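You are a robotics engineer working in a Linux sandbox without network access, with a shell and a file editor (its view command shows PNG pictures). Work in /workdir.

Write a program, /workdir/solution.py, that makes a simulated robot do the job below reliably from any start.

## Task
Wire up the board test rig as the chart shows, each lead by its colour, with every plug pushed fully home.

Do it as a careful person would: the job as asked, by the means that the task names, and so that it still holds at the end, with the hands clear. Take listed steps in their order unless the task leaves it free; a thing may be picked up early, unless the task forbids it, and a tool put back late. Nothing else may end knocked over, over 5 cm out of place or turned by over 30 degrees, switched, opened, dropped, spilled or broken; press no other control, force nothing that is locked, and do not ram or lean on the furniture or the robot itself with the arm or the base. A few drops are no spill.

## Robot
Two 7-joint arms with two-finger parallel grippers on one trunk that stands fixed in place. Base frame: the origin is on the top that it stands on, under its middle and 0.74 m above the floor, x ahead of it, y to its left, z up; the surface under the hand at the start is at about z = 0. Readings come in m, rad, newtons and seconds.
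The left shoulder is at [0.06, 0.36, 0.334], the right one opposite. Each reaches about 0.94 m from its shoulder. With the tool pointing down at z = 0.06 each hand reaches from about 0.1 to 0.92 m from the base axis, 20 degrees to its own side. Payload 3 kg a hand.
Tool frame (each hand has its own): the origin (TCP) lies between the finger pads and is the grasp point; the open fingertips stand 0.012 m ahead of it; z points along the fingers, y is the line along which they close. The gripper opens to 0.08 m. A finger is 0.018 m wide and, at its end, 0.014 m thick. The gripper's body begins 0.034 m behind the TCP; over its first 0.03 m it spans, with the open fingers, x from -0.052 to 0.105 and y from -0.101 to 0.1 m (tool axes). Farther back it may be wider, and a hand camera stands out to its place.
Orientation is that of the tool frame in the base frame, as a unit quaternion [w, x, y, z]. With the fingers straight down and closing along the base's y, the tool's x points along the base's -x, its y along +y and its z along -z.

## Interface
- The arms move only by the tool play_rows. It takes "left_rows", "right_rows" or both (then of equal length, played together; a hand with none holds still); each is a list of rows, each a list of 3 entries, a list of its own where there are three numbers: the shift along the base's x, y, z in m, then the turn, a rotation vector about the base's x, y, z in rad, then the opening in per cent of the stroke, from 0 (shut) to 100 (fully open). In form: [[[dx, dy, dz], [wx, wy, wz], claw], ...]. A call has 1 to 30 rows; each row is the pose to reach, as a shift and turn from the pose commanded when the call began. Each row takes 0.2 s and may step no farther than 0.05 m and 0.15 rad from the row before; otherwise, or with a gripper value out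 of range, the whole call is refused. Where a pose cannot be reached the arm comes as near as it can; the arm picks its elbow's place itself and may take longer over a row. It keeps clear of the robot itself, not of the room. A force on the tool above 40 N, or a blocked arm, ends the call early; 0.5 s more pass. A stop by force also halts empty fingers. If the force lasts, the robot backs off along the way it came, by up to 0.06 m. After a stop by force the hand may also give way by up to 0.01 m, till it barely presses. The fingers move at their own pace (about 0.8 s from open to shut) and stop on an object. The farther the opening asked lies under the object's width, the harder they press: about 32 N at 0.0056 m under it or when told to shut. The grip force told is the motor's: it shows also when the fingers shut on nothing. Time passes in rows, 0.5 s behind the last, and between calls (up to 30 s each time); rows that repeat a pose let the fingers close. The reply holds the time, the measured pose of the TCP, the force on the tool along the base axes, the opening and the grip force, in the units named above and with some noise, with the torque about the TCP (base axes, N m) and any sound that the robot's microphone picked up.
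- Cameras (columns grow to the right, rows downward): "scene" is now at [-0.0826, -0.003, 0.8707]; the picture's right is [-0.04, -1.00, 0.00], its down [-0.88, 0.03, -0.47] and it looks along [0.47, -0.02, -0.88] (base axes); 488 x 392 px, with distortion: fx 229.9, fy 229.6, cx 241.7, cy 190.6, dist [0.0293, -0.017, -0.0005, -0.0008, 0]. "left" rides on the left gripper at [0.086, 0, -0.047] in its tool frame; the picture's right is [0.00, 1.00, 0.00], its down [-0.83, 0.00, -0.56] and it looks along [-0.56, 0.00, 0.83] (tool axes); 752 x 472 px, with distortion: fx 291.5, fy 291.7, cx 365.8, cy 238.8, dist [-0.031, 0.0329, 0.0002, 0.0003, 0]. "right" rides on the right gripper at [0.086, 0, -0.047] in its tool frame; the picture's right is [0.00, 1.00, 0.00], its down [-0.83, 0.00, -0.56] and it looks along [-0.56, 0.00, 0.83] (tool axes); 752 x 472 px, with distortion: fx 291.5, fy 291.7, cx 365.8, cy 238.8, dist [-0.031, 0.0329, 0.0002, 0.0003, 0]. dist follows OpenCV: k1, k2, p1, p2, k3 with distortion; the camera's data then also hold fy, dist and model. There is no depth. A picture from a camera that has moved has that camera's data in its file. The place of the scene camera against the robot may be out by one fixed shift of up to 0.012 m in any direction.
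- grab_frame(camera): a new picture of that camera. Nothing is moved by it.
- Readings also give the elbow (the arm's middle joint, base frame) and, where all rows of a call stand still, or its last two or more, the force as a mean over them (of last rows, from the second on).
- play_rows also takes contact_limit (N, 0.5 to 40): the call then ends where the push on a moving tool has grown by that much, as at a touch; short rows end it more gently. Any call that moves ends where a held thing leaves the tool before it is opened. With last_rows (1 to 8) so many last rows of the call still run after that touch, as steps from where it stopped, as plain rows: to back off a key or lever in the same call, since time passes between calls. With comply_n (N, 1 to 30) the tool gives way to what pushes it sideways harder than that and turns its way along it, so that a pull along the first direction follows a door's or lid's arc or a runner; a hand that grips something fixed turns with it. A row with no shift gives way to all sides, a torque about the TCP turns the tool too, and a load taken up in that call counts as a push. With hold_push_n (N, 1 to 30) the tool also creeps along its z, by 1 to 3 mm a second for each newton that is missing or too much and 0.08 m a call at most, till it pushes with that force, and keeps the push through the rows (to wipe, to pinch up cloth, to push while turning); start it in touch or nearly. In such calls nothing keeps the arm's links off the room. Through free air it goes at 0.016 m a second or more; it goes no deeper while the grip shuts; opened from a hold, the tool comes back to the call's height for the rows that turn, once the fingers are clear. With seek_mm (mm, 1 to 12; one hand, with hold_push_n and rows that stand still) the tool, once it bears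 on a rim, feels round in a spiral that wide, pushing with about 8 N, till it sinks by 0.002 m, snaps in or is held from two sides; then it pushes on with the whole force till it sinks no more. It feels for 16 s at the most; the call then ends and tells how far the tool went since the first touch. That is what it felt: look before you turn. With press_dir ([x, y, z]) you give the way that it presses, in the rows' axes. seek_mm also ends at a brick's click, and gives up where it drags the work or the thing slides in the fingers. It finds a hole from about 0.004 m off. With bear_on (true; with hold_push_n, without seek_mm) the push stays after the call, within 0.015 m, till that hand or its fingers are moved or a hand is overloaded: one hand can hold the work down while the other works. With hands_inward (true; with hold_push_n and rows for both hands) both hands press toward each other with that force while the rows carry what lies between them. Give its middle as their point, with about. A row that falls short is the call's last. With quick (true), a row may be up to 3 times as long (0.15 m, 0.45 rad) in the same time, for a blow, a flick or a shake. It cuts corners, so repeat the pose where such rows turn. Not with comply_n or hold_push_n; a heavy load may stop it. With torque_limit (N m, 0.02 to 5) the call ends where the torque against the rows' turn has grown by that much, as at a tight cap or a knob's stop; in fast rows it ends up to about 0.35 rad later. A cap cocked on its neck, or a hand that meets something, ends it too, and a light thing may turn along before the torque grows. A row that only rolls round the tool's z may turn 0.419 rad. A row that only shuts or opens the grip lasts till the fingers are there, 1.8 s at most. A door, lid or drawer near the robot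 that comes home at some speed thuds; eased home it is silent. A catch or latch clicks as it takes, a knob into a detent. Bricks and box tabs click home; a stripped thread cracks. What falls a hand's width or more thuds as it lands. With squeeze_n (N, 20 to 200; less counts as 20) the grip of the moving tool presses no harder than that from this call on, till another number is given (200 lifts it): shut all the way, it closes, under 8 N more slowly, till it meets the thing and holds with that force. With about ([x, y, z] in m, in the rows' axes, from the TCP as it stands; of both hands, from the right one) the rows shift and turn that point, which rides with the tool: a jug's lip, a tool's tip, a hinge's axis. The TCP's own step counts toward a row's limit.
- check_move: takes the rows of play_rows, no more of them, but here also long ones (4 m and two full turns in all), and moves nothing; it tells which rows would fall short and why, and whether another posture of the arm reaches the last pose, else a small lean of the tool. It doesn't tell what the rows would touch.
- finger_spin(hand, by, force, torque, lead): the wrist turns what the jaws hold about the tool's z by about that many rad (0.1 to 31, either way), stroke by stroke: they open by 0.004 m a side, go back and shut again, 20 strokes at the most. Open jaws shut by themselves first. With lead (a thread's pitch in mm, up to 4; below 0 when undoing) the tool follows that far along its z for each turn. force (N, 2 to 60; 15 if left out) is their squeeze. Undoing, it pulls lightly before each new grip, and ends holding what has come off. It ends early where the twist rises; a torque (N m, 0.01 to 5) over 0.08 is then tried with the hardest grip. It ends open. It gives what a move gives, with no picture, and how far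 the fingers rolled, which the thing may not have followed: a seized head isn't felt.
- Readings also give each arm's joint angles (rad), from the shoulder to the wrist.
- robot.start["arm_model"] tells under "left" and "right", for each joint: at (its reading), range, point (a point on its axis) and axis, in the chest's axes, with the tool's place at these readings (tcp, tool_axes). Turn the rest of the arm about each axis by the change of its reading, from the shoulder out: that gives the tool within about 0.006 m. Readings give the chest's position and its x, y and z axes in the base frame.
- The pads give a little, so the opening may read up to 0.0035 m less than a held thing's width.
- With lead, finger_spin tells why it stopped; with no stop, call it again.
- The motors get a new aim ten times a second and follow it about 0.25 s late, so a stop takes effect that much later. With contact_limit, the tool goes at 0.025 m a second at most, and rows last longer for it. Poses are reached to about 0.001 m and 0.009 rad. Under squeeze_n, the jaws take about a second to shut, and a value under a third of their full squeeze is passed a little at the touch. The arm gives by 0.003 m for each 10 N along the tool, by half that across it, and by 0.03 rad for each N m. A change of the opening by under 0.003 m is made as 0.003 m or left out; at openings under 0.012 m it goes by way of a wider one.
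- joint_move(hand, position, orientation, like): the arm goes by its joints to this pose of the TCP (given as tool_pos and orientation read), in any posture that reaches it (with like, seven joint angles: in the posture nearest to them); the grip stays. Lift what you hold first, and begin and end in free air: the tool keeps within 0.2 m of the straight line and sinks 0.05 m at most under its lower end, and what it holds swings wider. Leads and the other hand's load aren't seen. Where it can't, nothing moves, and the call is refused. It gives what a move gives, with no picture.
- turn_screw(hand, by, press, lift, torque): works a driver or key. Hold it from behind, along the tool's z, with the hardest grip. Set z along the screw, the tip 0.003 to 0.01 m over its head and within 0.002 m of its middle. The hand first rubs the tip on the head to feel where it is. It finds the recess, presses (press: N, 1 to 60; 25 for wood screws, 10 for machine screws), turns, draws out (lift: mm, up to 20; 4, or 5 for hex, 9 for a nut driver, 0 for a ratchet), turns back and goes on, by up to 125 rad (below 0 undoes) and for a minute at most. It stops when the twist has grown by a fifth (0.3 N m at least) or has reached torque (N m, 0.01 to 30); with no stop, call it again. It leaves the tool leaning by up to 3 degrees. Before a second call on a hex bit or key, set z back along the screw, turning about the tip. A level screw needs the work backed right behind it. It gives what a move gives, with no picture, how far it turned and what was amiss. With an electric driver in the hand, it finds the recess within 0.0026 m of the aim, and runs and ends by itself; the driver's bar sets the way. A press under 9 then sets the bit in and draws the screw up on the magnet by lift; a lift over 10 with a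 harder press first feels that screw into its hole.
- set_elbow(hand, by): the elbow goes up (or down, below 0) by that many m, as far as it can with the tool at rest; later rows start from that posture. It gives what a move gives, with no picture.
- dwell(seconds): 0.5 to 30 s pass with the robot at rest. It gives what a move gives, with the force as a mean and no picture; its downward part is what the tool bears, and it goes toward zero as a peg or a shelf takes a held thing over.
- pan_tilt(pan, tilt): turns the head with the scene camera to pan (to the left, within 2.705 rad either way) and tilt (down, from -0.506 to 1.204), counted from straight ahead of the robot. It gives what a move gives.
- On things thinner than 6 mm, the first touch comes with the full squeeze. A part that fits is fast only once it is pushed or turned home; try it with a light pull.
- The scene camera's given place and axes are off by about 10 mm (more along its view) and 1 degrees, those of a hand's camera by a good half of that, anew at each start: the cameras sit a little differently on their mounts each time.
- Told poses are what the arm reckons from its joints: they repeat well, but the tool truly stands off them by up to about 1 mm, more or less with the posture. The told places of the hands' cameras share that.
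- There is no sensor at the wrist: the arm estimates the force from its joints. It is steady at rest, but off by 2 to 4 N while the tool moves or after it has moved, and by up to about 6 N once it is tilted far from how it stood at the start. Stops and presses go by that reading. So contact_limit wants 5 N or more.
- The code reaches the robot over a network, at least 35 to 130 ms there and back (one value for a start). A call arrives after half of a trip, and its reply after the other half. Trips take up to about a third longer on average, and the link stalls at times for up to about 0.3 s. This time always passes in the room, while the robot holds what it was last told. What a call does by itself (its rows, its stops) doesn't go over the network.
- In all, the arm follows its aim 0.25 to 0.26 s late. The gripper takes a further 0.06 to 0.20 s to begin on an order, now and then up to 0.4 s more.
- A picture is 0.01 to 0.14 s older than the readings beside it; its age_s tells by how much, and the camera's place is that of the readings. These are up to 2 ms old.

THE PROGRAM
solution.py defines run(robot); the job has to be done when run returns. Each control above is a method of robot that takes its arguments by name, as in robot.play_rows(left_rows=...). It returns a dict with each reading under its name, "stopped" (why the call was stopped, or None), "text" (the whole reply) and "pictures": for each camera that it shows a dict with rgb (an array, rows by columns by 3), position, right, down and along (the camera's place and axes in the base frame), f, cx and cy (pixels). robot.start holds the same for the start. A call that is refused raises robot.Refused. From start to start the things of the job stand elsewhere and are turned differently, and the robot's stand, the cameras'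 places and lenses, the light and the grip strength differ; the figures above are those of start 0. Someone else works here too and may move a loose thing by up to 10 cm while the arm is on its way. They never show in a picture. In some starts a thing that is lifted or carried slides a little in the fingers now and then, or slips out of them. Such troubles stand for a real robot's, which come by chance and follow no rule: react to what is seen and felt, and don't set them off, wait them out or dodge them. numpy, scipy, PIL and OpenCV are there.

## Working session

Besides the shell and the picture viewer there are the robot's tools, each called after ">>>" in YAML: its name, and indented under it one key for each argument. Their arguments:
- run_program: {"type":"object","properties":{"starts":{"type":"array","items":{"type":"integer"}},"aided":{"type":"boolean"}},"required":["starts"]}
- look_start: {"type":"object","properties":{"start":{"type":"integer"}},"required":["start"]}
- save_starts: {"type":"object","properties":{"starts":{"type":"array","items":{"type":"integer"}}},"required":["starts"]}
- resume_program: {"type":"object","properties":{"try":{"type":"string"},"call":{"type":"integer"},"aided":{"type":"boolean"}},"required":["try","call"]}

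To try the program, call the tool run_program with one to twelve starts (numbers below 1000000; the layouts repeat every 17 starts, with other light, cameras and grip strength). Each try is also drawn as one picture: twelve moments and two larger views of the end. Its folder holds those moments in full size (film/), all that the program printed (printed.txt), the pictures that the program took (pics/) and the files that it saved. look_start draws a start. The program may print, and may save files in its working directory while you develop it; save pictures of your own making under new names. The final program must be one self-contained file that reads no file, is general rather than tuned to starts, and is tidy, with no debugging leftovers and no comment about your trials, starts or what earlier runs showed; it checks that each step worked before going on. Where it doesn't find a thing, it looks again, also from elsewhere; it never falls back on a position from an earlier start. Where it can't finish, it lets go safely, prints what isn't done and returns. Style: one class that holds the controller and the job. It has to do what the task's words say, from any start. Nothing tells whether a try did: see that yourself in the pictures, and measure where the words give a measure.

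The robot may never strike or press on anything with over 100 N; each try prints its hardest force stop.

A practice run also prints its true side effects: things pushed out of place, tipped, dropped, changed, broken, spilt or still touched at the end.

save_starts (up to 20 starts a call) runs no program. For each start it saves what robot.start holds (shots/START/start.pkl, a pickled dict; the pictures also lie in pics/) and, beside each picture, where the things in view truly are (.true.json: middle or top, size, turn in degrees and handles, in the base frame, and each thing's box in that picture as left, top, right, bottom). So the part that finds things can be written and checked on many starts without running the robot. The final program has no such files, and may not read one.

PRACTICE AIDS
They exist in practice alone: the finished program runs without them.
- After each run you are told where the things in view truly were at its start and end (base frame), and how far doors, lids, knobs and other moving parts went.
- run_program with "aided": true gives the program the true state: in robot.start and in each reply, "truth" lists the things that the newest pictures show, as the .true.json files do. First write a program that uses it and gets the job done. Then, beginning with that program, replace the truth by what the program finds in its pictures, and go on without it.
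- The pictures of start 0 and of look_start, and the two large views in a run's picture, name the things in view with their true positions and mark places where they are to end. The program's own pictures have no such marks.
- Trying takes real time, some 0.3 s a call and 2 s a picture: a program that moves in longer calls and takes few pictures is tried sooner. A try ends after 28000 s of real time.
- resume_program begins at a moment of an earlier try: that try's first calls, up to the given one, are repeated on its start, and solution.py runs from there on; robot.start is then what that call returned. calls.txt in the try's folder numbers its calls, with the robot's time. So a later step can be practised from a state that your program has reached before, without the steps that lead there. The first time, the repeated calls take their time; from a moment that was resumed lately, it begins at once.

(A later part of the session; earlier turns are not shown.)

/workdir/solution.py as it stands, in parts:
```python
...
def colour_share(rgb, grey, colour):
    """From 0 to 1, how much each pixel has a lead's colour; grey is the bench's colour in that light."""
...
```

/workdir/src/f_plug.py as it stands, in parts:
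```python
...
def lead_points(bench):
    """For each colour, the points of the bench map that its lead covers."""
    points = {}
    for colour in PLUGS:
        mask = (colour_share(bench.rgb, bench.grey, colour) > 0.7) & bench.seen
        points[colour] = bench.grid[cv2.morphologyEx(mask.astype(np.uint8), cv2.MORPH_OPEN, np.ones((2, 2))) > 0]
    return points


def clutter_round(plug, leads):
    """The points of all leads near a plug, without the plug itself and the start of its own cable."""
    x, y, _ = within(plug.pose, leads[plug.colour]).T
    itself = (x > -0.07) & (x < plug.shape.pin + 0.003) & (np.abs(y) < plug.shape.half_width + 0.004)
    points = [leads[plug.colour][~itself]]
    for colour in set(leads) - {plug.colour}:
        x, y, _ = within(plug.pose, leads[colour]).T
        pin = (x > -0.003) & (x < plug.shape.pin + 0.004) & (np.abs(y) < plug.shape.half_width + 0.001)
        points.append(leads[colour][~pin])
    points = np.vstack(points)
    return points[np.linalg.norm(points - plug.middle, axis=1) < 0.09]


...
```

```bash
        rows = [[[float(v) * k / count for v in shift], [float(v) * k / count for v in swing], claw]
                for k in [*range(1, count + 1), *[count] * hold]]
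        self.state = self.robot.play_rows(**{self.hand + "_rows": rows}, **limits)
        return self.state["stopped"]

    def move(self, goal, **options):
        """A short straight move."""
        position, rotation = self.pose()
        return self.play(goal[0] - position, turn_between(rotation, goal[1]), **options)

    def set_fingers(self, opening):
        if abs(opening - self.opening[self.hand]) > 0.001:
            self.opening[self.hand] = opening
            self.play(hold=2)

    def travel(self, goal, tolerance=0.015):
        """A long move near the straight line, in postures that keep the elbow in and up."""
        angles = np.array(self.state[self.hand + "_joint angles"])
        path = plan_path(self.arms[self.hand], angles, self.pose(), goal, tolerance)
        if path is None:
            raise RuntimeError("the way is out of the arm's reach")
        for (position, rotation), like in path:
            quaternion = np.roll(Rotation.from_matrix(rotation).as_quat(), 1)
            self.state = self.robot.joint_move(hand=self.hand, position=position.tolist(),
                                               orientation=quaternion.tolist(), like=like.tolist())
            if self.state["stopped"]:
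                raise RuntimeError(self.state["stopped"])

    def rise(self, height=CLEAR_HEIGHT):
        position, _ = self.pose()
        if position[2] < height - 0.01:
            self.play([0, 0, height - position[2]], step=0.03)

    def park(self):
        self.rise()
        side = 1 if self.hand == "left" else -1
        self.travel((np.array([0.40, 0.34 * side, 0.38]), fingers_down()), 0.04)

    def use(self, hand):
        if hand != self.hand:
            self.park()
            self.hand = hand

    def let_go(self):
        """After a step that failed: lays down whatever is held and takes the hand up out of the way."""
        if self.opening[self.hand] == 0 and self.gap > 0.002:
            position, rotation = self.pose()
            room = within(self.rig, position)[0] + 0.09
            if room > 0:
                self.play(-room * self.rig[1][:, 0], step=0.01, contact_limit=25)
            self.play([0, 0, min(0.018 - position[2], 0)], contact_limit=8)
            self.set_fingers(self.gap + 0.009)
        self.rise()

    # ------------------------------------------------------------ finding the rig

    def find_rig(self):
        """Parks the hands, spots the rig with the head and measures it with each hand's camera."""
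        for self.hand in HANDS:
            self.set_fingers(0.0)
            self.park()
        pan, tilt = self.state["head pan, tilt"]
        for turn_by, lift_by in ((0, 0), (0, 0.15), (0.3, 0.1), (-0.3, 0.1)):
            if turn_by or lift_by:
                self.state = self.robot.pan_tilt(pan=pan + turn_by, tilt=tilt - lift_by)
            guess = spot_rig(make_view(self.robot.grab_frame(camera="scene")["pictures"]["scene"]))
            if guess:
                break
        else:
            raise RuntimeError("the rig was not found")
        for hand in HANDS:
            self.use(hand)
            guess = self.measure_rig(guess)
            self.look_down(place(guess, [-0.17, 0.2 if hand == "left" else -0.2, 0]), 0.24)

    def measure_rig(self, guess):
        """Pictures of the sockets from several sides give the rig's pose and how the camera sits."""
        side = 1 if self.hand == "left" else -1
        for extra in (0.0, 0.03, -0.03):
            pictures, rig = [], None
            for back, aside, height, yaw, tilt in ((0.10, 0.10, 0.15, 0.0, 0.5), (0.09, 0.02, 0.10, 0.3, 0.4),
                                                   (0.09, 0.14, 0.10, -0.3, 0.4), (0.07, 0.06, 0.07, 0.0, 0.2)):
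                self.travel((place(rig or guess, [-back, side * aside + extra, height]),
                             fingers_down(side * yaw, tilt)), 0.025)
                pictures.append(self.robot.grab_frame(camera=self.hand)["pictures"][self.hand])
                rig = rig or match_sockets(make_view(pictures[-1]), guess)
                if rig is None:
                    break
            self.rise()
            result = rig and adjust(pictures, self.nominal[self.hand], rig)
            if result:
                self.rigs[self.hand], self.mount_error[self.hand] = result
                return self.rig
        raise RuntimeError("the sockets were not found")

    # ------------------------------------------------------------ finding the plugs

    def free_sockets(self, colour):
        return [name for name in self.wiring[colour] if name not in self.plugged]

    def look_down(self, point, height=0.15):
        """Maps the bench from above a point and notes the loose plugs that show."""
        x, y, _ = within(self.rig, point)
        self.rise()
        self.travel((place(self.rig, [min(x, -0.09) + 0.065, y, height]), fingers_down(yaw_of(self.rig[1]), -0.35)), 0.02)
        bench = bench_map(self.look(), self.rig, self.plugged)
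        bench.plugs = {}
        for colour in self.wiring:
            count = len(self.free_sockets(colour))
            bench.plugs[colour] = find_plugs(bench, self.rig, colour)[:count] if count else []
            if bench.plugs[colour]:
                self.last_seen[colour] = [plug.middle for plug in bench.plugs[colour]]
        return bench

    def hands_for(self, colour, point):
        """The hands, the one first that is better placed to take a plug from a point to its nearest socket."""
        socket = min((socket_point(self.rig, name) for name in self.free_sockets(colour)),
                     key=lambda socket: np.linalg.norm(socket - point))
        bias = 0.06 if self.hand == "left" else -0.06
        return HANDS if socket[1] + point[1] + bias > 0 else HANDS[::-1]

    def locate(self, colour):
        """A bench map from right above a lead's loose plugs; searches the bench if they are not where last seen."""
        search = [place(self.rig, [x, y, 0]) for x in (-0.17, -0.27) for y in (0.2, 0.0, -0.2, 0.4, -0.42)]
        centred = 0
        while True:
            if colour in self.last_seen:
                points = self.last_seen.pop(colour)
                point = np.mean(points, 0) if np.ptp(points, axis=0).max() < 0.09 else points[0]
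                self.use(self.hands_for(colour, point)[0])
                bench = self.look_down(point)
                centred += 1
                if any(np.linalg.norm(plug.middle - point) < 0.05 or centred > 2 for plug in bench.plugs[colour]):
                    return bench
            elif search:
                point = search.pop(0)
                self.use("left" if point[1] > 0 else "right")
                self.look_down(point, 0.24)
            else:
                raise LookupError(f"no loose {colour} plug was found")

    # ------------------------------------------------------------ handling a plug

    def check_hold(self, shape):
        if not -0.0028 < self.gap - 2 * shape.half_width < 0.0008:
            raise RuntimeError("the plug is not between the fingers")

    def take(self, plug, grasp, bench):
        """Hovers over a plug, measures it again from close by and shuts the fingers on it."""
        def tool_on(pose):
            return grasp_pose(pose, grasp.back, grasp.skew, grasp.tilt, grasp.height)

        tool = tool_on(plug.pose)
        self.travel((np.r_[tool[0][:2], CLEAR_HEIGHT], tool[1]))
        self.opening[self.hand] = grasp.opening
        self.move(shifted(tool, [0, 0, 0.04]), hold=1)
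        view = self.look()
        share = colour_share(view.rgb, grey_near(bench, plug.middle), plug.colour)
        pose, _, fits = fit_plug(view, share, plug.pose, plug.shape, [0.002, 0.003, 0.001, 0.05, 0.03, 0.06], 10.0)
        if fits.sum() < 15 or fits.mean() < 0.35:
            raise RuntimeError("the plug is no longer where it was seen")
        tool = tool_on(pose)
        self.move(shifted(tool, [0, 0, 0.016]))
        self.move(tool, contact_limit=8)
        if self.pose()[0][2] > tool[0][2] + 0.005:
            raise RuntimeError("something lies under the hand")
        self.set_fingers(0.0)
        if self.gap < 0.0015:
            raise RuntimeError("the fingers shut on nothing")
        return pose

    def fetch(self, plug, grasp, bench, leads):
        """Brings a plug that can't be plugged in from where it lies to a clear place, pointing at the rig."""
        spot = free_spot(self.arms[self.hand], self.rig, bench, leads, plug)
        self.take(plug, grasp, bench)
        position, rotation = self.pose()
        yaw = 0.0
        if np.cos(grasp.skew) < 0:
            yaw = np.clip(yaw_of(-rotation) - yaw_of(plug.pose[1]), -1.5, 1.5)
        goal = np.r_[spot[:2], position[2] + 0.02], fingers_down(yaw, grasp.tilt)
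        self.move((position + [min(spot[0] - position[0], 0), 0, 0.02], rotation), step=0.012)
        self.travel(goal, 0.008)
        self.move(shifted(goal, [0, 0, -0.02]), contact_limit=8)
        self.set_fingers(max(self.gap + 0.008, 0.016))
        self.last_seen[plug.colour] = [spot]
        self.rise()

    def plug_in(self, plug, name, grasp, bench, clutter):
        pose = self.take(plug, grasp, bench)
        self.check_hold(plug.shape)
        held = hold_on(self.pose(), pose, plug.shape)
        if area_within(clutter, plug.pose, (-0.01, plug.shape.pin + 0.004), 0.02) > 15:
            self.play(pose[1] @ [-0.035, 0, 0.006], step=0.012)
        self.rise(CARRY_HEIGHT)
        self.check_hold(plug.shape)
        socket, held = self.aim(plug, name, held, bench)
        self.push_home(plug, socket, held)
        self.plugged[name] = plug.colour
        self.set_fingers(2 * plug.shape.half_width + 0.009)
        self.play(self.rig[1] @ [-0.012, 0, 0.03], step=0.012)
        self.rise()

    def aim(self, plug, name, held, bench):
        """Carries the plug to its socket; gives the socket's pose and the plug's in the hand as the camera sees them."""
        socket = socket_point(self.rig, name), self.rig[1]
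        side = np.sign(within(socket, self.pose()[0])[1]) or 1.0

        def tool_at(back, aside, up):
            return compose(socket, compose((np.array([-plug.shape.pin - back, aside, up]), np.eye(3)), invert(held)))

        self.travel(tool_at(0.035, 0.018 * side, 0.05), 0.012)
        offset, seen_held = None, None
        for aside in (0.018, -0.018, 0.05, -0.05):
            self.move(tool_at(0.012, aside * side, 0.028), hold=1)
            self.check_hold(plug.shape)
            view = self.look()
            offset = offset if offset is not None else socket_offset(view, self.rig, name, self.plugged)
            seen_held = seen_held or see_hold(view, plug, held, bench.tint)
            if offset is not None and seen_held:
                break
        return shifted(socket, 0 if offset is None else offset), seen_held or held

    def push_home(self, plug, socket, held):
        """Feeds the pin into the socket gently, then pushes till the plug snaps home."""
        axis, pin = socket[1][:, 0], plug.shape.pin

        def depth():
            return within(socket, place(self.pose(), held[0]))[0] + pin

        start = compose(shifted(socket, -(pin + 0.005) * axis), invert(held))
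        self.move(shifted(start, [0, 0, 0.024] - 0.004 * axis))
        self.move(shifted(start, -0.002 * axis), step=0.008)
        self.move(start, hold=2)
        self.check_hold(plug.shape)
        rest = self.force
        self.play(0.0105 * axis, step=0.0012, hold=2, contact_limit=12)
        if depth() < 0.0025:
            self.play(-0.003 * axis, hold=1)
            self.play(hold=3, hold_push_n=12, seek_mm=4, press_dir=axis.tolist())
            if depth() < 0.0025:
                raise RuntimeError("the pin does not enter the socket")
        for _ in range(10):
            push = (rest - self.force) @ axis
            if "snap" in str(self.state.get("heard")):
                return
            if push > 33:
                break
            self.play(np.clip(pin - depth() + 0.001, 0.0015, (37 - push) / 3300) * axis, step=0.0012, hold=2)
        if depth() < pin - 0.002:
            raise RuntimeError("the plug does not go home")

    # ------------------------------------------------------------ the job

    def next_step(self, colour, attempt):
        """Plugs in one of a lead's loose plugs or, if none lies well for that, brings one to a better place."""
        bench = self.locate(colour)
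        leads = lead_points(bench)
        pairs = sorted(itertools.product(bench.plugs[colour], self.free_sockets(colour)),
                       key=lambda pair: np.linalg.norm(pair[0].middle - socket_point(self.rig, pair[1])))
        for plug, name in pairs:
            clutter = clutter_round(plug, leads)
            for hand in self.hands_for(colour, plug.middle):
                grasp = plan_plugging_grasp(self.arms[hand], self.rigs[hand], self.plugged, plug, name, clutter,
                                            12 + 10 * attempt ** 2)
                if grasp:
                    self.use(hand)
                    return self.plug_in(plug, name, grasp, bench, clutter)
        for plug, _ in pairs:
            for hand in self.hands_for(colour, plug.middle):
                grasp = plan_fetching_grasp(self.arms[hand], self.rigs[hand], self.plugged, plug,
                                            clutter_round(plug, leads), self.random)
                if grasp:
                    self.use(hand)
                    return self.fetch(plug, grasp, bench, leads)
        raise LookupError(f"the {colour} plug lies where no hand can take it")

    def connect(self, colour):
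        attempt = 0
        while self.free_sockets(colour) and attempt < 6:
            count = len(self.plugged)
            try:
                self.next_step(colour, attempt)
            except LookupError as trouble:
                print(f"{colour} lead: {trouble}")
                return
            except (RuntimeError, self.robot.Refused) as trouble:
                print(f"{colour} lead: {trouble}")
                self.let_go()
            attempt = 0 if len(self.plugged) > count else attempt + 1

    def run(self):
        self.wiring = CHART
        self.find_rig()
        for colour in self.wiring:
            self.connect(colour)
        self.park()
        for colour in self.wiring:
            for name in self.free_sockets(colour):
                print(f"Not done: the {colour} lead is not in the socket {name}.")


def run(robot):
    RigWirer(robot).run()
EOF
cat >> f_plug.py <<'EOF'

def see_hold(view, plug, held, grey):
    """The held plug's pose in the tool, from the lower half of its outline, or None if that doesn't show."""
    share = colour_share(view.rgb, grey, plug.colour)
    pose, points, fits = fit_plug(view, share, compose(view.tool, held), plug.shape,
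                                  [0.0003, 0.0003, 0.002, 0.02, 0.002, 0.002], 6.0, below=0.0)
    if np.sum(fits & (points[:, 2] < 0.001 - plug.shape.half_height)) < 5:
        return None
    return compose(invert(view.tool), pose)[0] * [1, 0, 1], held[1]

EOF
cat >> e_sock.py <<'EOF'

def socket_offset(view, rig, name, plugged):
    """How far a socket shows from where it should be, judged by itself and its neighbours, or None."""
    offsets, weights = [], []
    for other in SOCKETS:
        distance = abs(SOCKETS[other] - SOCKETS[name])
        point = find_socket(view, rig, other, 0.004) if distance < 0.08 and other not in plugged else None
        if point is not None:
            offsets.append(point - socket_point(rig, other))
            weights.append(1 / (0.02 + distance) ** 2)
    return np.average(offsets, 0, weights) if offsets else None

EOF
cat > /workdir/dev/hook.py <<'EOF'


# ================= practice only
import pickle as _pk, functools as _ft, traceback as _tb
np.set_printoptions(precision=1, suppress=True, linewidth=250)
_LOG = []; _F = [None]; _ST = SimpleNamespace(n=0, pic=None, truth=None, clock=0)
def _say(*a): print(*a, file=_F[0], flush=True)
def _pose(p): return '%s e%s' % (np.asarray(p[0]) * 1000, Rotation.from_matrix(p[1]).as_euler('xyz', degrees=True))
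def _fmt(v):
    if isinstance(v, tuple) and len(v) == 2 and getattr(v[1], 'shape', 0) == (3, 3): return _pose(v)
    if isinstance(v, np.ndarray): return str(v * 1000) if v.size <= 7 else 'arr'
    if isinstance(v, SimpleNamespace):
        if hasattr(v, 'clarity'): return '<%s %s yaw %.0f c%.2f>' % (v.colour, v.middle * 1000, np.degrees(yaw_of(v.pose[1])), v.clarity)
        if hasattr(v, 'skew'): return '<back %.0f skew %.1f tilt %.2f>' % (v.back * 1000, v.skew, v.tilt)
        if hasattr(v, 'plugs'): return ' '.join(_fmt(p) for c in v.plugs for p in v.plugs[c])
        return '_'
    if isinstance(v, (list, tuple)): return '(' + ', '.join(_fmt(x) for x in v) + ')'
    if isinstance(v, dict): return '{}'
    if isinstance(v, float): return '%.3f' % v
    return str(v)[:60]
def _slim(v):
    if isinstance(v, SimpleNamespace):
        if hasattr(v, 'grid'): return ('bench', _slim(v.view))
        if hasattr(v, 'lens'): return SimpleNamespace(**{k: x for k, x in vars(v).items() if k != 'rgb'})
        return v
    if isinstance(v, np.ndarray): return v if v.size < 400 else None
    if isinstance(v, (list, tuple)): return type(v)(_slim(x) for x in v)
    if isinstance(v, dict): return {k: _slim(x) for k, x in v.items()}
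    return v if isinstance(v, (str, int, float, type(None), np.number)) else None
class _Proxy:
    def __init__(s, r): s.r = r; s.start = r.start; s.Refused = r.Refused
    def __getattr__(s, name):
        def call(**kw):
            _ST.n += 1
            try: l = getattr(s.r, name)(**kw)
            except s.r.Refused as e: _say('   #%d REFUSED' % _ST.n, name, e); raise
            if name == 'grab_frame':
                _ST.pic = (_ST.n + 4, kw['camera']); _ST.truth = l.get('truth')
                _LOG.append(dict(f='pic', n=_ST.n, cam=kw['camera'], truth=_ST.truth, pic={k: v for k, v in l['pictures'][kw['camera']].items() if k != 'rgb'}))
                _say('   #%d PIC %03d_%s' % (_ST.n, *_ST.pic)); return l
            h = kw.get('hand') or ('left' if 'left_rows' in kw else 'right'); _ST.clock = l['clock']
            cmd = np.array(kw[h + '_rows'][-1][0]) * 1000 if name == 'play_rows' else ''
            _say('   #%d %s %s t%.0f' % (_ST.n, name[:5], h[0], l['clock']), cmd, '->', np.array(l[h + '_tool_pos']) * 1000, 'F', np.array(l.get(h + '_mean force', l[h + '_force'])), 'g%.1f' % (l[h + '_finger_gap'] * 1000),
                 'q', np.array(l[h + '_joint angles']) if name != 'play_rows' else '', l.get('heard') or '', 'STOP ' + l['stopped'] if l['stopped'] else '', l['text'][:300] if 'seek_mm' in kw else '')
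            _LOG.append(dict(f='call', n=_ST.n, name=name, hand=h, state={k: v for k, v in l.items() if k not in ('pictures', 'text', 'truth')}))
            return l
        return call
def _wrap(f, method, before, cond=lambda a, k: True):
    @_ft.wraps(f)
    def g(*a, **k):
        b = a[1:] if method else a
        if before: _say('>', f.__name__, _fmt([x for x in b if not hasattr(x, 'grid')]))
        try: r = f(*a, **k)
        except Exception as e:
            if before: _say('!!', f.__name__, repr(e))
            raise
        if not cond(a, k): return r
        if f.__name__ == 'look': r.pic = _ST.pic; return r
        if f.__name__ == 'fit_plug': _say('=', 'fit', _pose(a[2]), '->', _pose(r[0]), '%d/%d' % (r[2].sum(), len(r[2])))
        elif r is not None or not before: _say('=', f.__name__, _fmt(r))
        _LOG.append(dict(f=f.__name__, n=_ST.n, args=_slim(b), kw=k, ret=_slim(r), pic=_ST.pic))
        if f.__name__ in ('take', 'aim', 'look_down') and _ST.truth:
            col = b[0].colour if f.__name__ != 'look_down' else 'none'
            _say('  truth', [(np.array(t['centre']) * 1000, t['yaw'] + 90, t['tilt']) for t in _ST.truth if t['name'] == col + ' test plug'])
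        return r
    return g
for _n in ('take', 'fetch', 'plug_in', 'aim', 'push_home', 'next_step', 'let_go', 'measure_rig', 'locate', 'check_plugs', 'read_chart', 'pull_out'):
    if hasattr(RigWirer, _n): setattr(RigWirer, _n, _wrap(getattr(RigWirer, _n), True, True))
for _n in ('look_down', 'look'): setattr(RigWirer, _n, _wrap(getattr(RigWirer, _n), True, False))
for _n in ('adjust', 'socket_offset', 'see_hold', 'plan_plugging_grasp', 'plan_fetching_grasp', 'free_spot', 'hold_on'):
    if _n != 'hold_on': globals()[_n] = _wrap(globals()[_n], False, False)
fit_plug = _wrap(fit_plug, False, False, lambda a, k: a[5] != 4.0)
def run(robot):
    _F[0] = open('notes.txt', 'w'); w = RigWirer(_Proxy(robot))
    try: w.run()
    except Exception: _say(_tb.format_exc()); print(_tb.format_exc()[-600:])
    print('plugged', len(w.plugged), 't', _ST.clock, 'calls', _ST.n)
    _pk.dump(dict(log=_LOG, rigs=w.rigs, nominal=w.nominal, error=w.mount_error, plugged=w.plugged), open('log.pkl', 'wb'))
EOF
cat > /workdir/dev/mk.sh <<'EOF'
cd /workdir; cat src/[a-h]_*.py > dev/sol.py
if [ "$1" = final ]; then cp dev/sol.py solution.py; else cat dev/sol.py dev/hook.py $1 > solution.py; fi
python3 -c "import solution" && python3 -m pyflakes dev/sol.py 2>/dev/null; rm -rf __pycache__
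EOF
cd /workdir; sh dev/mk.sh; cat > /tmp/t5.py <<'EOF'
import sys,pickle,time; sys.path.insert(0,'/workdir/dev')
from viz import *
S=pickle.load(open('/workdir/shots/0/start.pkl','rb')); print(S.keys())
rig=(np.array([0.469,-0.018,0]),np.eye(3))
OBS=pickle.load(open('/tmp/obs.pkl','rb'))
for s in (0,2,14):
  L=pickle.load(open(f'/workdir/runs/004_start{s}/log.pkl','rb'))
  for i in (1,17):
    l=L[i]; h=l['cam']; x=OBS[s,h][1]; rig=(np.r_[x[:2],0],heading(x[3])); v=make_view(l['pic'],error=x[4:10]); b=bench_map(v,rig,[]); leads=lead_points(b)
    arm=arm_model(S['arm_model'][h],np.array(S['chest position']))
    for c in PLUGS:
        for p in find_plugs(b,rig,c)[:2]:
            cl=clutter_round(p,leads); t=time.time()
            g=[plan_plugging_grasp(arm,rig,[],p,n,cl,12) for n in CHART[c]]; t1=time.time()
            f=plan_fetching_grasp(arm,rig,[],p,cl,np.random.default_rng(0)); t2=time.time(); sp=free_spot(arm,rig,b,leads,p)
            print(s,h,c,(within(rig,p.middle)*1000).round(),round(np.degrees(yaw_of(p.pose[1]))),finger_clutter(cl,grasp_pose(p.pose,0.021,0,0.3,0.001),0.021),[x and round(x.tilt,3) for x in g],f and (f.back,round(f.skew,1),f.tilt),(within(rig,sp)*1000).round(),'%.1f %.1f %.1f'%(t1-t,t2-t1,time.time()-t2))
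EOF
python3 /tmp/t5.py
```

```text
dict_keys(['stopped', 'text', 'clock', 'left_tool_pos', 'left_orientation', 'left_force', 'left_ft_torque', 'left_finger_gap', 'left_finger_force', 'left_joint angles', 'left_elbow', 'right_tool_pos', 'right_orientation', 'right_force', 'right_ft_torque', 'right_finger_gap', 'right_finger_force', 'right_joint angles', 'right_elbow', 'chest position', 'chest axes', 'head pan, tilt', 'pictures', 'arm_model'])
0 left black [-59. 313.   6.] -24 0 [np.float64(0.475), np.float64(0.275)] (0.014, np.float64(0.3), 0.0) [-100.  301.    0.] 0.1 0.2 0.2
0 left black [-42. 352.   5.] -24 0 [np.float64(0.475), np.float64(0.25)] (0.021, np.float64(-0.0), 0.2) [-100.  286.    0.] 0.1 0.2 0.2
0 left red [-62. 195.   6.] 31 0 [np.float64(0.475), np.float64(0.3)] (0.014, np.float64(-0.3), 0.0) [-100.  177.    0.] 0.1 0.2 0.2
0 left red [-83. 231.   6.] 30 0 [np.float64(0.55), np.float64(0.275)] (0.014, np.float64(-0.0), 0.0) [-100.  231.    0.] 0.1 0.2 0.2
0 left green [-136.   68.    5.] 31 0 [np.float64(0.25), np.float64(0.275)] (0.021, np.float64(-0.0), 0.2) [-150.   68.    0.] 0.2 0.2 0.2
0 left green [-115.   33.    6.] 35 0 [np.float64(0.25), np.float64(0.275)] (0.014, np.float64(-0.0), 0.0) [-110.   33.    0.] 0.2 0.2 0.2
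0 left yellow [-101.  -18.    5.] 14 96 [None, None] (0.008, np.float64(0.3), 0.2) [-100.   -6.    0.] 0.0 0.2 0.2
0 left yellow [-108.  -53.    5.] 8 50 [None, None] (0.021, np.float64(-0.0), 0.2) [-100.  -59.    0.] 0.0 0.2 0.2
0 right green [-115.   36.    5.] 35 0 [np.float64(0.25), np.float64(0.275)] (0.021, np.float64(-0.0), 0.0) [-100.   36.    0.] 0.2 0.2 0.2
0 right yellow [-108.  -50.    5.] 8 9 [np.float64(0.275), np.float64(0.25)] (0.014, np.float64(-0.0), 0.0) [-110.  -62.    0.] 0.2 0.2 0.2
0 right yellow [-102.  -15.    5.] 13 0 [np.float64(0.275), np.float64(0.25)] (0.021, np.float64(-0.0), 0.0) [-100.   -9.    0.] 0.2 0.2 0.2
0 right white [ -46. -100.    5.] 15 0 [np.float64(0.25), np.float64(0.25)] (0.021, np.float64(-0.0), 0.2) [-100. -100.    0.] 0.2 0.2 0.2
0 right white [ -35. -140.    6.] 15 0 [np.float64(0.375), np.float64(0.375)] (0.021, np.float64(-0.0), 0.4) [-130.  -92.    0.] 0.1 0.1 0.2
0 right blue [-138. -208.    6.] 33 0 [np.float64(0.25), np.float64(0.275)] (0.008, np.float64(-0.0), 0.0) [-100. -196.    0.] 0.2 0.2 0.2
0 right blue [-115. -243.    6.] 33 0 [np.float64(0.25), np.float64(0.275)] (0.014, np.float64(-0.0), 0.0) [-100. -243.    0.] 0.2 0.2 0.2
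2 left red [-61. 168.   6.] 15 37 [None, None] (0.014, np.float64(-0.0), 0.0) [-100.  162.    0.] 0.0 0.2 0.2
2 left red [-71. 209.   6.] 14 21 [None, None] (0.008, np.float64(-0.0), 0.0) [-100.  209.    0.] 0.0 0.2 0.2
2 left green [-46.  79.   6.] 27 19 [None, None] (0.008, np.float64(-0.3), 0.4) [-100.    7.    0.] 0.0 0.1 0.2
2 left green [-65. 116.   6.] 27 32 [None, None] (0.014, np.float64(-0.3), 0.0) [-100.  116.    0.] 0.0 0.2 0.2
2 left yellow [-68. -39.   6.] -10 112 [None, None] (0.008, np.float64(-0.0), 0.0) [-100.   -9.    0.] 0.0 0.2 0.2
2 left yellow [-75. -81.   6.] -9 99 [None, None] (0.008, np.float64(-0.0), 0.0) [-100. -141.    0.] 0.0 0.2 0.2
2 right green [-46.  79.   6.] 25 0 [np.float64(0.5), np.float64(0.5)] (0.014, np.float64(-0.3), 0.4) [-100.  145.    0.] 0.0 0.1 0.2
2 right yellow [-68. -40.   6.] -9 0 [np.float64(0.275), np.float64(0.25)] (0.021, np.float64(-0.0), 0.0) [-100.  -40.    0.] 0.2 0.2 0.2
2 right yellow [-74. -82.   6.] -9 0 [np.float64(0.275), np.float64(0.25)] (0.014, np.float64(-0.0), 0.0) [-100.  -82.    0.] 0.2 0.2 0.2
2 right white [ -65. -151.    5.] -15 0 [np.float64(0.25), np.float64(0.25)] (0.021, np.float64(-0.0), 0.0) [-100. -151.    0.] 0.2 0.2 0.2
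2 right white [ -76. -192.    4.] -15 17 [None, None] (0.008, np.float64(-0.0), 0.0) [-100. -192.    0.] 0.0 0.2 0.2
2 right blue [ -57. -300.    6.] 18 12 [np.float64(0.25), np.float64(0.275)] (0.008, np.float64(-0.3), 0.0) [-100. -354.    0.] 0.2 0.2 0.2
2 right blue [ -70. -260.    6.] 19 6 [np.float64(0.25), np.float64(0.275)] (0.008, np.float64(-0.0), 0.0) [-100. -260.    0.] 0.2 0.2 0.2
14 left black [-136.  254.    5.] 33 0 [None, np.float64(0.25)] (0.008, np.float64(-0.0), 0.0) [-110.  254.    0.] 0.1 0.2 0.2
14 left red [-37. 152.   6.] 20 0 [np.float64(0.5), np.float64(0.5)] (0.021, np.float64(-0.3), 0.4) [-100.  218.    0.] 0.0 0.1 0.2
14 left red [-52. 192.   6.] 16 0 [np.float64(0.475), np.float64(0.275)] (0.021, np.float64(-0.0), 0.0) [-100.  210.    0.] 0.1 0.2 0.2
14 left green [-110.   92.    6.] -31 76 [None, None] (0.008, np.float64(-0.3), 0.0) [-100.   92.    0.] 0.0 0.2 0.2
14 left green [-132.   58.    6.] -36 91 [None, None] (0.008, np.float64(-0.0), 0.0) [-130.   52.    0.] 0.0 0.2 0.2
14 left yellow [-59.   7.   5.] -29 65 [None, None] (0.008, np.float64(0.3), 0.2) [-100.   19.    0.] 0.0 0.2 0.2
14 left yellow [-79. -29.   6.] -29 67 [None, None] (0.014, np.float64(-0.0), 0.0) [-100.  -29.    0.] 0.0 0.2 0.2
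14 right yellow [-59.   7.   5.] -28 25 [None, None] (0.021, np.float64(-0.0), 0.4) [-100.   19.    0.] 0.0 0.2 0.2
14 right yellow [-79. -30.   5.] -28 7 [np.float64(0.275), np.float64(0.25)] (0.014, np.float64(-0.0), 0.0) [-100.  -30.    0.] 0.2 0.2 0.2
14 right white [-86. -85.   5.] -16 0 [np.float64(0.55), np.float64(0.5)] (0.008, np.float64(-0.0), 0.0) [-100.  -85.    0.] 0.2 0.2 0.2
14 right white [ -98. -126.    4.] -16 0 [np.float64(0.5), np.float64(0.5)] (0.008, np.float64(-0.0), 0.4) [-100. -132.    0.] 0.2 0.2 0.2
14 right blue [ -53. -196.    6.] -12 0 [np.float64(0.25), np.float64(0.45)] (0.021, np.float64(-0.0), 0.0) [-100. -166.    0.] 0.2 0.2 0.2
14 right blue [ -61. -237.    7.] -12 8 [np.float64(0.275), np.float64(0.275)] (0.014, np.float64(-0.0), 0.0) [-100. -243.    0.] 0.2 0.2 0.2
```

```bash
cd /workdir/src && python3 - <<'EOF'
p='/workdir/src/f_plug.py'; s=open(p).read()
s=s.replace("(colour_share(bench.rgb, bench.grey, colour) > 0.7) & bench.seen","(colour_share(bench.rgb, bench.grey, colour) > 0.9) & bench.seen")
s=s.replace('''        pin = (x > -0.003) & (x < plug.shape.pin + 0.004) & (np.abs(y) < plug.shape.half_width + 0.001)
        points.append(leads[colour][~pin])''','''        pin = (x > -0.003) & (x < plug.shape.pin + 0.004) & (np.abs(y) < plug.shape.half_width + 0.001)
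        shadow = (colour == "black") & (np.abs(y) < plug.shape.half_width + 0.002)
        points.append(leads[colour][~pin & ~shadow])''')
open(p,'w').write(s)
EOF
cd /workdir; sh dev/mk.sh; wc -l solution.py
```

```text
1120 solution.py
```

>>> run_program:
  starts: [0,2]
  aided: true

```text
start 0: the program ran to its end; ended at 258 s after 180 calls; force stops 27, the hardest at 68 N; side effects: tr black lead is still touched; picture: runs/006_start0/film.png
truly, at the start (base frame, m): black rig lead middle [0.313, 0.361, 0.003]; black test plug middle [0.429, 0.333, 0.006], turned -114.0 degrees; black test plug middle [0.412, 0.295, 0.006], turned -114.0 degrees; red rig lead middle [0.297, 0.137, 0.003]; red test plug middle [0.388, 0.215, 0.006], turned -59.0 degrees; red test plug middle [0.409, 0.179, 0.006], turned -59.0 degrees; green rig lead middle [0.249, -0.031, 0.003]; green test plug middle [0.336, 0.053, 0.006], turned -58.0 degrees; green test plug middle [0.356, 0.018, 0.006], turned -55.0 degrees; yellow rig lead middle [0.249, -0.067, 0.003]; yellow test plug middle [0.37, -0.033, 0.006], turned -76.0 degrees; yellow test plug middle [0.363, -0.068, 0.006], turned -82.0 degrees; white rig lead middle [0.317, -0.169, 0.002]; white test plug middle [0.423, -0.118, 0.005], turned -75.0 degrees; white test plug middle [0.434, -0.158, 0.005], turned -75.0 degrees; blue rig lead middle [0.246, -0.308, 0.003]
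truly, at the end (base frame, m): black rig lead middle [0.405, 0.148, 0.112]; black test plug middle [0.458, 0.019, 0.041], turned -92.0 degrees; black test plug middle [0.457, 0.239, 0.041], turned -89.0 degrees; red rig lead middle [0.344, 0.246, 0.02]; red test plug middle [0.457, 0.311, 0.04], turned -90.0 degrees; red test plug middle [0.457, 0.183, 0.04], turned -90.0 degrees; green rig lead middle [0.249, -0.031, 0.003]; green test plug middle [0.336, 0.053, 0.006], turned -58.0 degrees; green test plug middle [0.356, 0.018, 0.006], turned -55.0 degrees; yellow rig lead middle [0.249, -0.067, 0.003]; yellow test plug middle [0.37, -0.033, 0.006], turned -76.0 degrees; yellow test plug middle [0.363, -0.068, 0.006], turned -82.0 degrees; white rig lead middle [0.317, -0.169, 0.002]; white test plug middle [0.423, -0.118, 0.005], turned -75.0 degrees; white test plug middle [0.434, -0.158, 0.005], turned -75.0 degrees; blue rig lead middle [0.246, -0.308, 0.003]
 (the readings are from after the stop); the commanded pose is now the measured one
white lead: stopped (left hand): the force on the tool passed its limit at 46 N (the readings are from after the stop); the commanded pose is now the measured one
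white lead: stopped (left hand): the force on the tool passed its limit at 46 N (the readings are from after the stop); the commanded pose is now the measured one
white lead: stopped (left hand): the force on the tool passed its limit at 45 N (the readings are from after the stop); the commanded pose is now the measured one
white lead: stopped (left hand): the force on the tool passed its limit at 53 N (the readings are from after the stop); the commanded pose is now the measured one
white lead: stopped (left hand): the force on the tool passed its limit at 58 N (the readings are from after the stop); the commanded pose is now the measured one
blue lead: stopped (left hand): the force on the tool passed its limit at 46 N (the readings are from after the stop); the commanded pose is now the measured one
blue lead: stopped (left hand): the force on the tool passed its limit at 49 N (the readings are from after the stop); the commanded pose is now the measured one
blue lead: stopped (left hand): the force on the tool passed its limit at 55 N (the readings are from after the stop); the commanded pose is now the measured one
blue lead: stopped (left hand): the force on the tool passed its limit at 63 N (the readings are from after the stop); the commanded pose is now the measured one
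blue lead: stopped (left hand): the force on the tool passed its limit at 47 N (the readings are from after the stop); the commanded pose is now the measured one
blue lead: stopped (left hand): the force on the tool passed its limit at 47 N (the readings are from after the stop); the commanded pose is now the measured one
last):
  File "solution.py", line 1117, in run
    try: w.run()
         ~~~~~^^
  File "solution.py", line 1035, in run
    self.park()
    ~~~~~~~~~^^
  File "solution.py", line 776, in park
    self.travel((np.array([0.40, 0.34 * side, 0.38]), fingers_down()), 0.04)
    ~~~~~~~~~~~^^^^^^^^^^^^^^^^^^^^^^^^^^^^^^^^^^^^^^^^^^^^^^^^^^^^^^^^^^^^^
  File "solution.py", line 766, in travel
    raise RuntimeError(self.state["stopped"])
RuntimeError: stopped (left hand): the force on the tool passed its limit at 52 N (the readings are from after the stop); the commanded pose is now the measured one

plugged 4 t 257.8 calls 180

start 2: the program ran to its end; ended at 31 s after 20 calls; force stops 0; side effects: none; picture: runs/006_start2/film.png
truly, at the start (base frame, m): black rig lead middle [0.189, 0.102, 0.003]; black test plug middle [0.308, 0.117, 0.006], turned -93.0 degrees; black test plug middle [0.306, 0.075, 0.006], turned -93.0 degrees; red rig lead middle [0.291, 0.093, 0.004]; red test plug middle [0.399, 0.142, 0.006], turned -76.0 degrees; red test plug middle [0.41, 0.101, 0.006], turned -76.0 degrees; green rig lead middle [0.31, -0.023, 0.003]; green test plug middle [0.405, 0.05, 0.006], turned -63.0 degrees; green test plug middle [0.425, 0.012, 0.006], turned -63.0 degrees; yellow rig lead middle [0.282, -0.11, 0.003]; yellow test plug middle [0.402, -0.108, 0.006], turned -99.0 degrees; yellow test plug middle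 [0.396, -0.15, 0.006], turned -99.0 degrees; white rig lead middle [0.285, -0.209, 0.002]; white test plug middle [0.402, -0.218, 0.005], turned -105.0 degrees; white test plug middle [0.392, -0.259, 0.005], turned -105.0 degrees; blue rig lead middle [0.294, -0.385, 0.003]
truly, at the end (base frame, m): black rig lead middle [0.189, 0.102, 0.003]; black test plug middle [0.308, 0.117, 0.006], turned -93.0 degrees; black test plug middle [0.306, 0.075, 0.006], turned -93.0 degrees; red rig lead middle [0.291, 0.093, 0.004]; red test plug middle [0.399, 0.142, 0.006], turned -76.0 degrees; red test plug middle [0.41, 0.101, 0.006], turned -76.0 degrees; green rig lead middle [0.31, -0.023, 0.003]; green test plug middle [0.405, 0.05, 0.006], turned -63.0 degrees; green test plug middle [0.425, 0.012, 0.006], turned -63.0 degrees; yellow rig lead middle [0.282, -0.11, 0.003]; yellow test plug middle [0.402, -0.108, 0.006], turned -99.0 degrees; yellow test plug middle [0.396, -0.15, 0.006], turned -99.0 degrees; white rig lead middle [0.285, -0.209, 0.002]; white test plug middle [0.402, -0.218, 0.005], turned -105.0 degrees; white test plug middle [0.392, -0.259, 0.005], turned -105.0 degrees; blue rig lead middle [0.294, -0.385, 0.003]
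elf.find_rig()
    ~~~~~~~~~~~~~^^
  File "solution.py", line 811, in find_rig
    self.use(hand)
    ~~~~~~~~^^^^^^
  File "solution.py", line 780, in use
    self.park()
    ~~~~~~~~~^^
  File "solution.py", line 776, in park
    self.travel((np.array([0.40, 0.34 * side, 0.38]), fingers_down()), 0.04)
    ~~~~~~~~~~~^^^^^^^^^^^^^^^^^^^^^^^^^^^^^^^^^^^^^^^^^^^^^^^^^^^^^^^^^^^^^
  File "solution.py", line 766, in travel
    raise RuntimeError(self.state["stopped"])
RuntimeError: stopped (left hand): the arm was blocked (forearm on something outside); the commanded pose is now the measured one

plugged 0 t 31.1 calls 20
```

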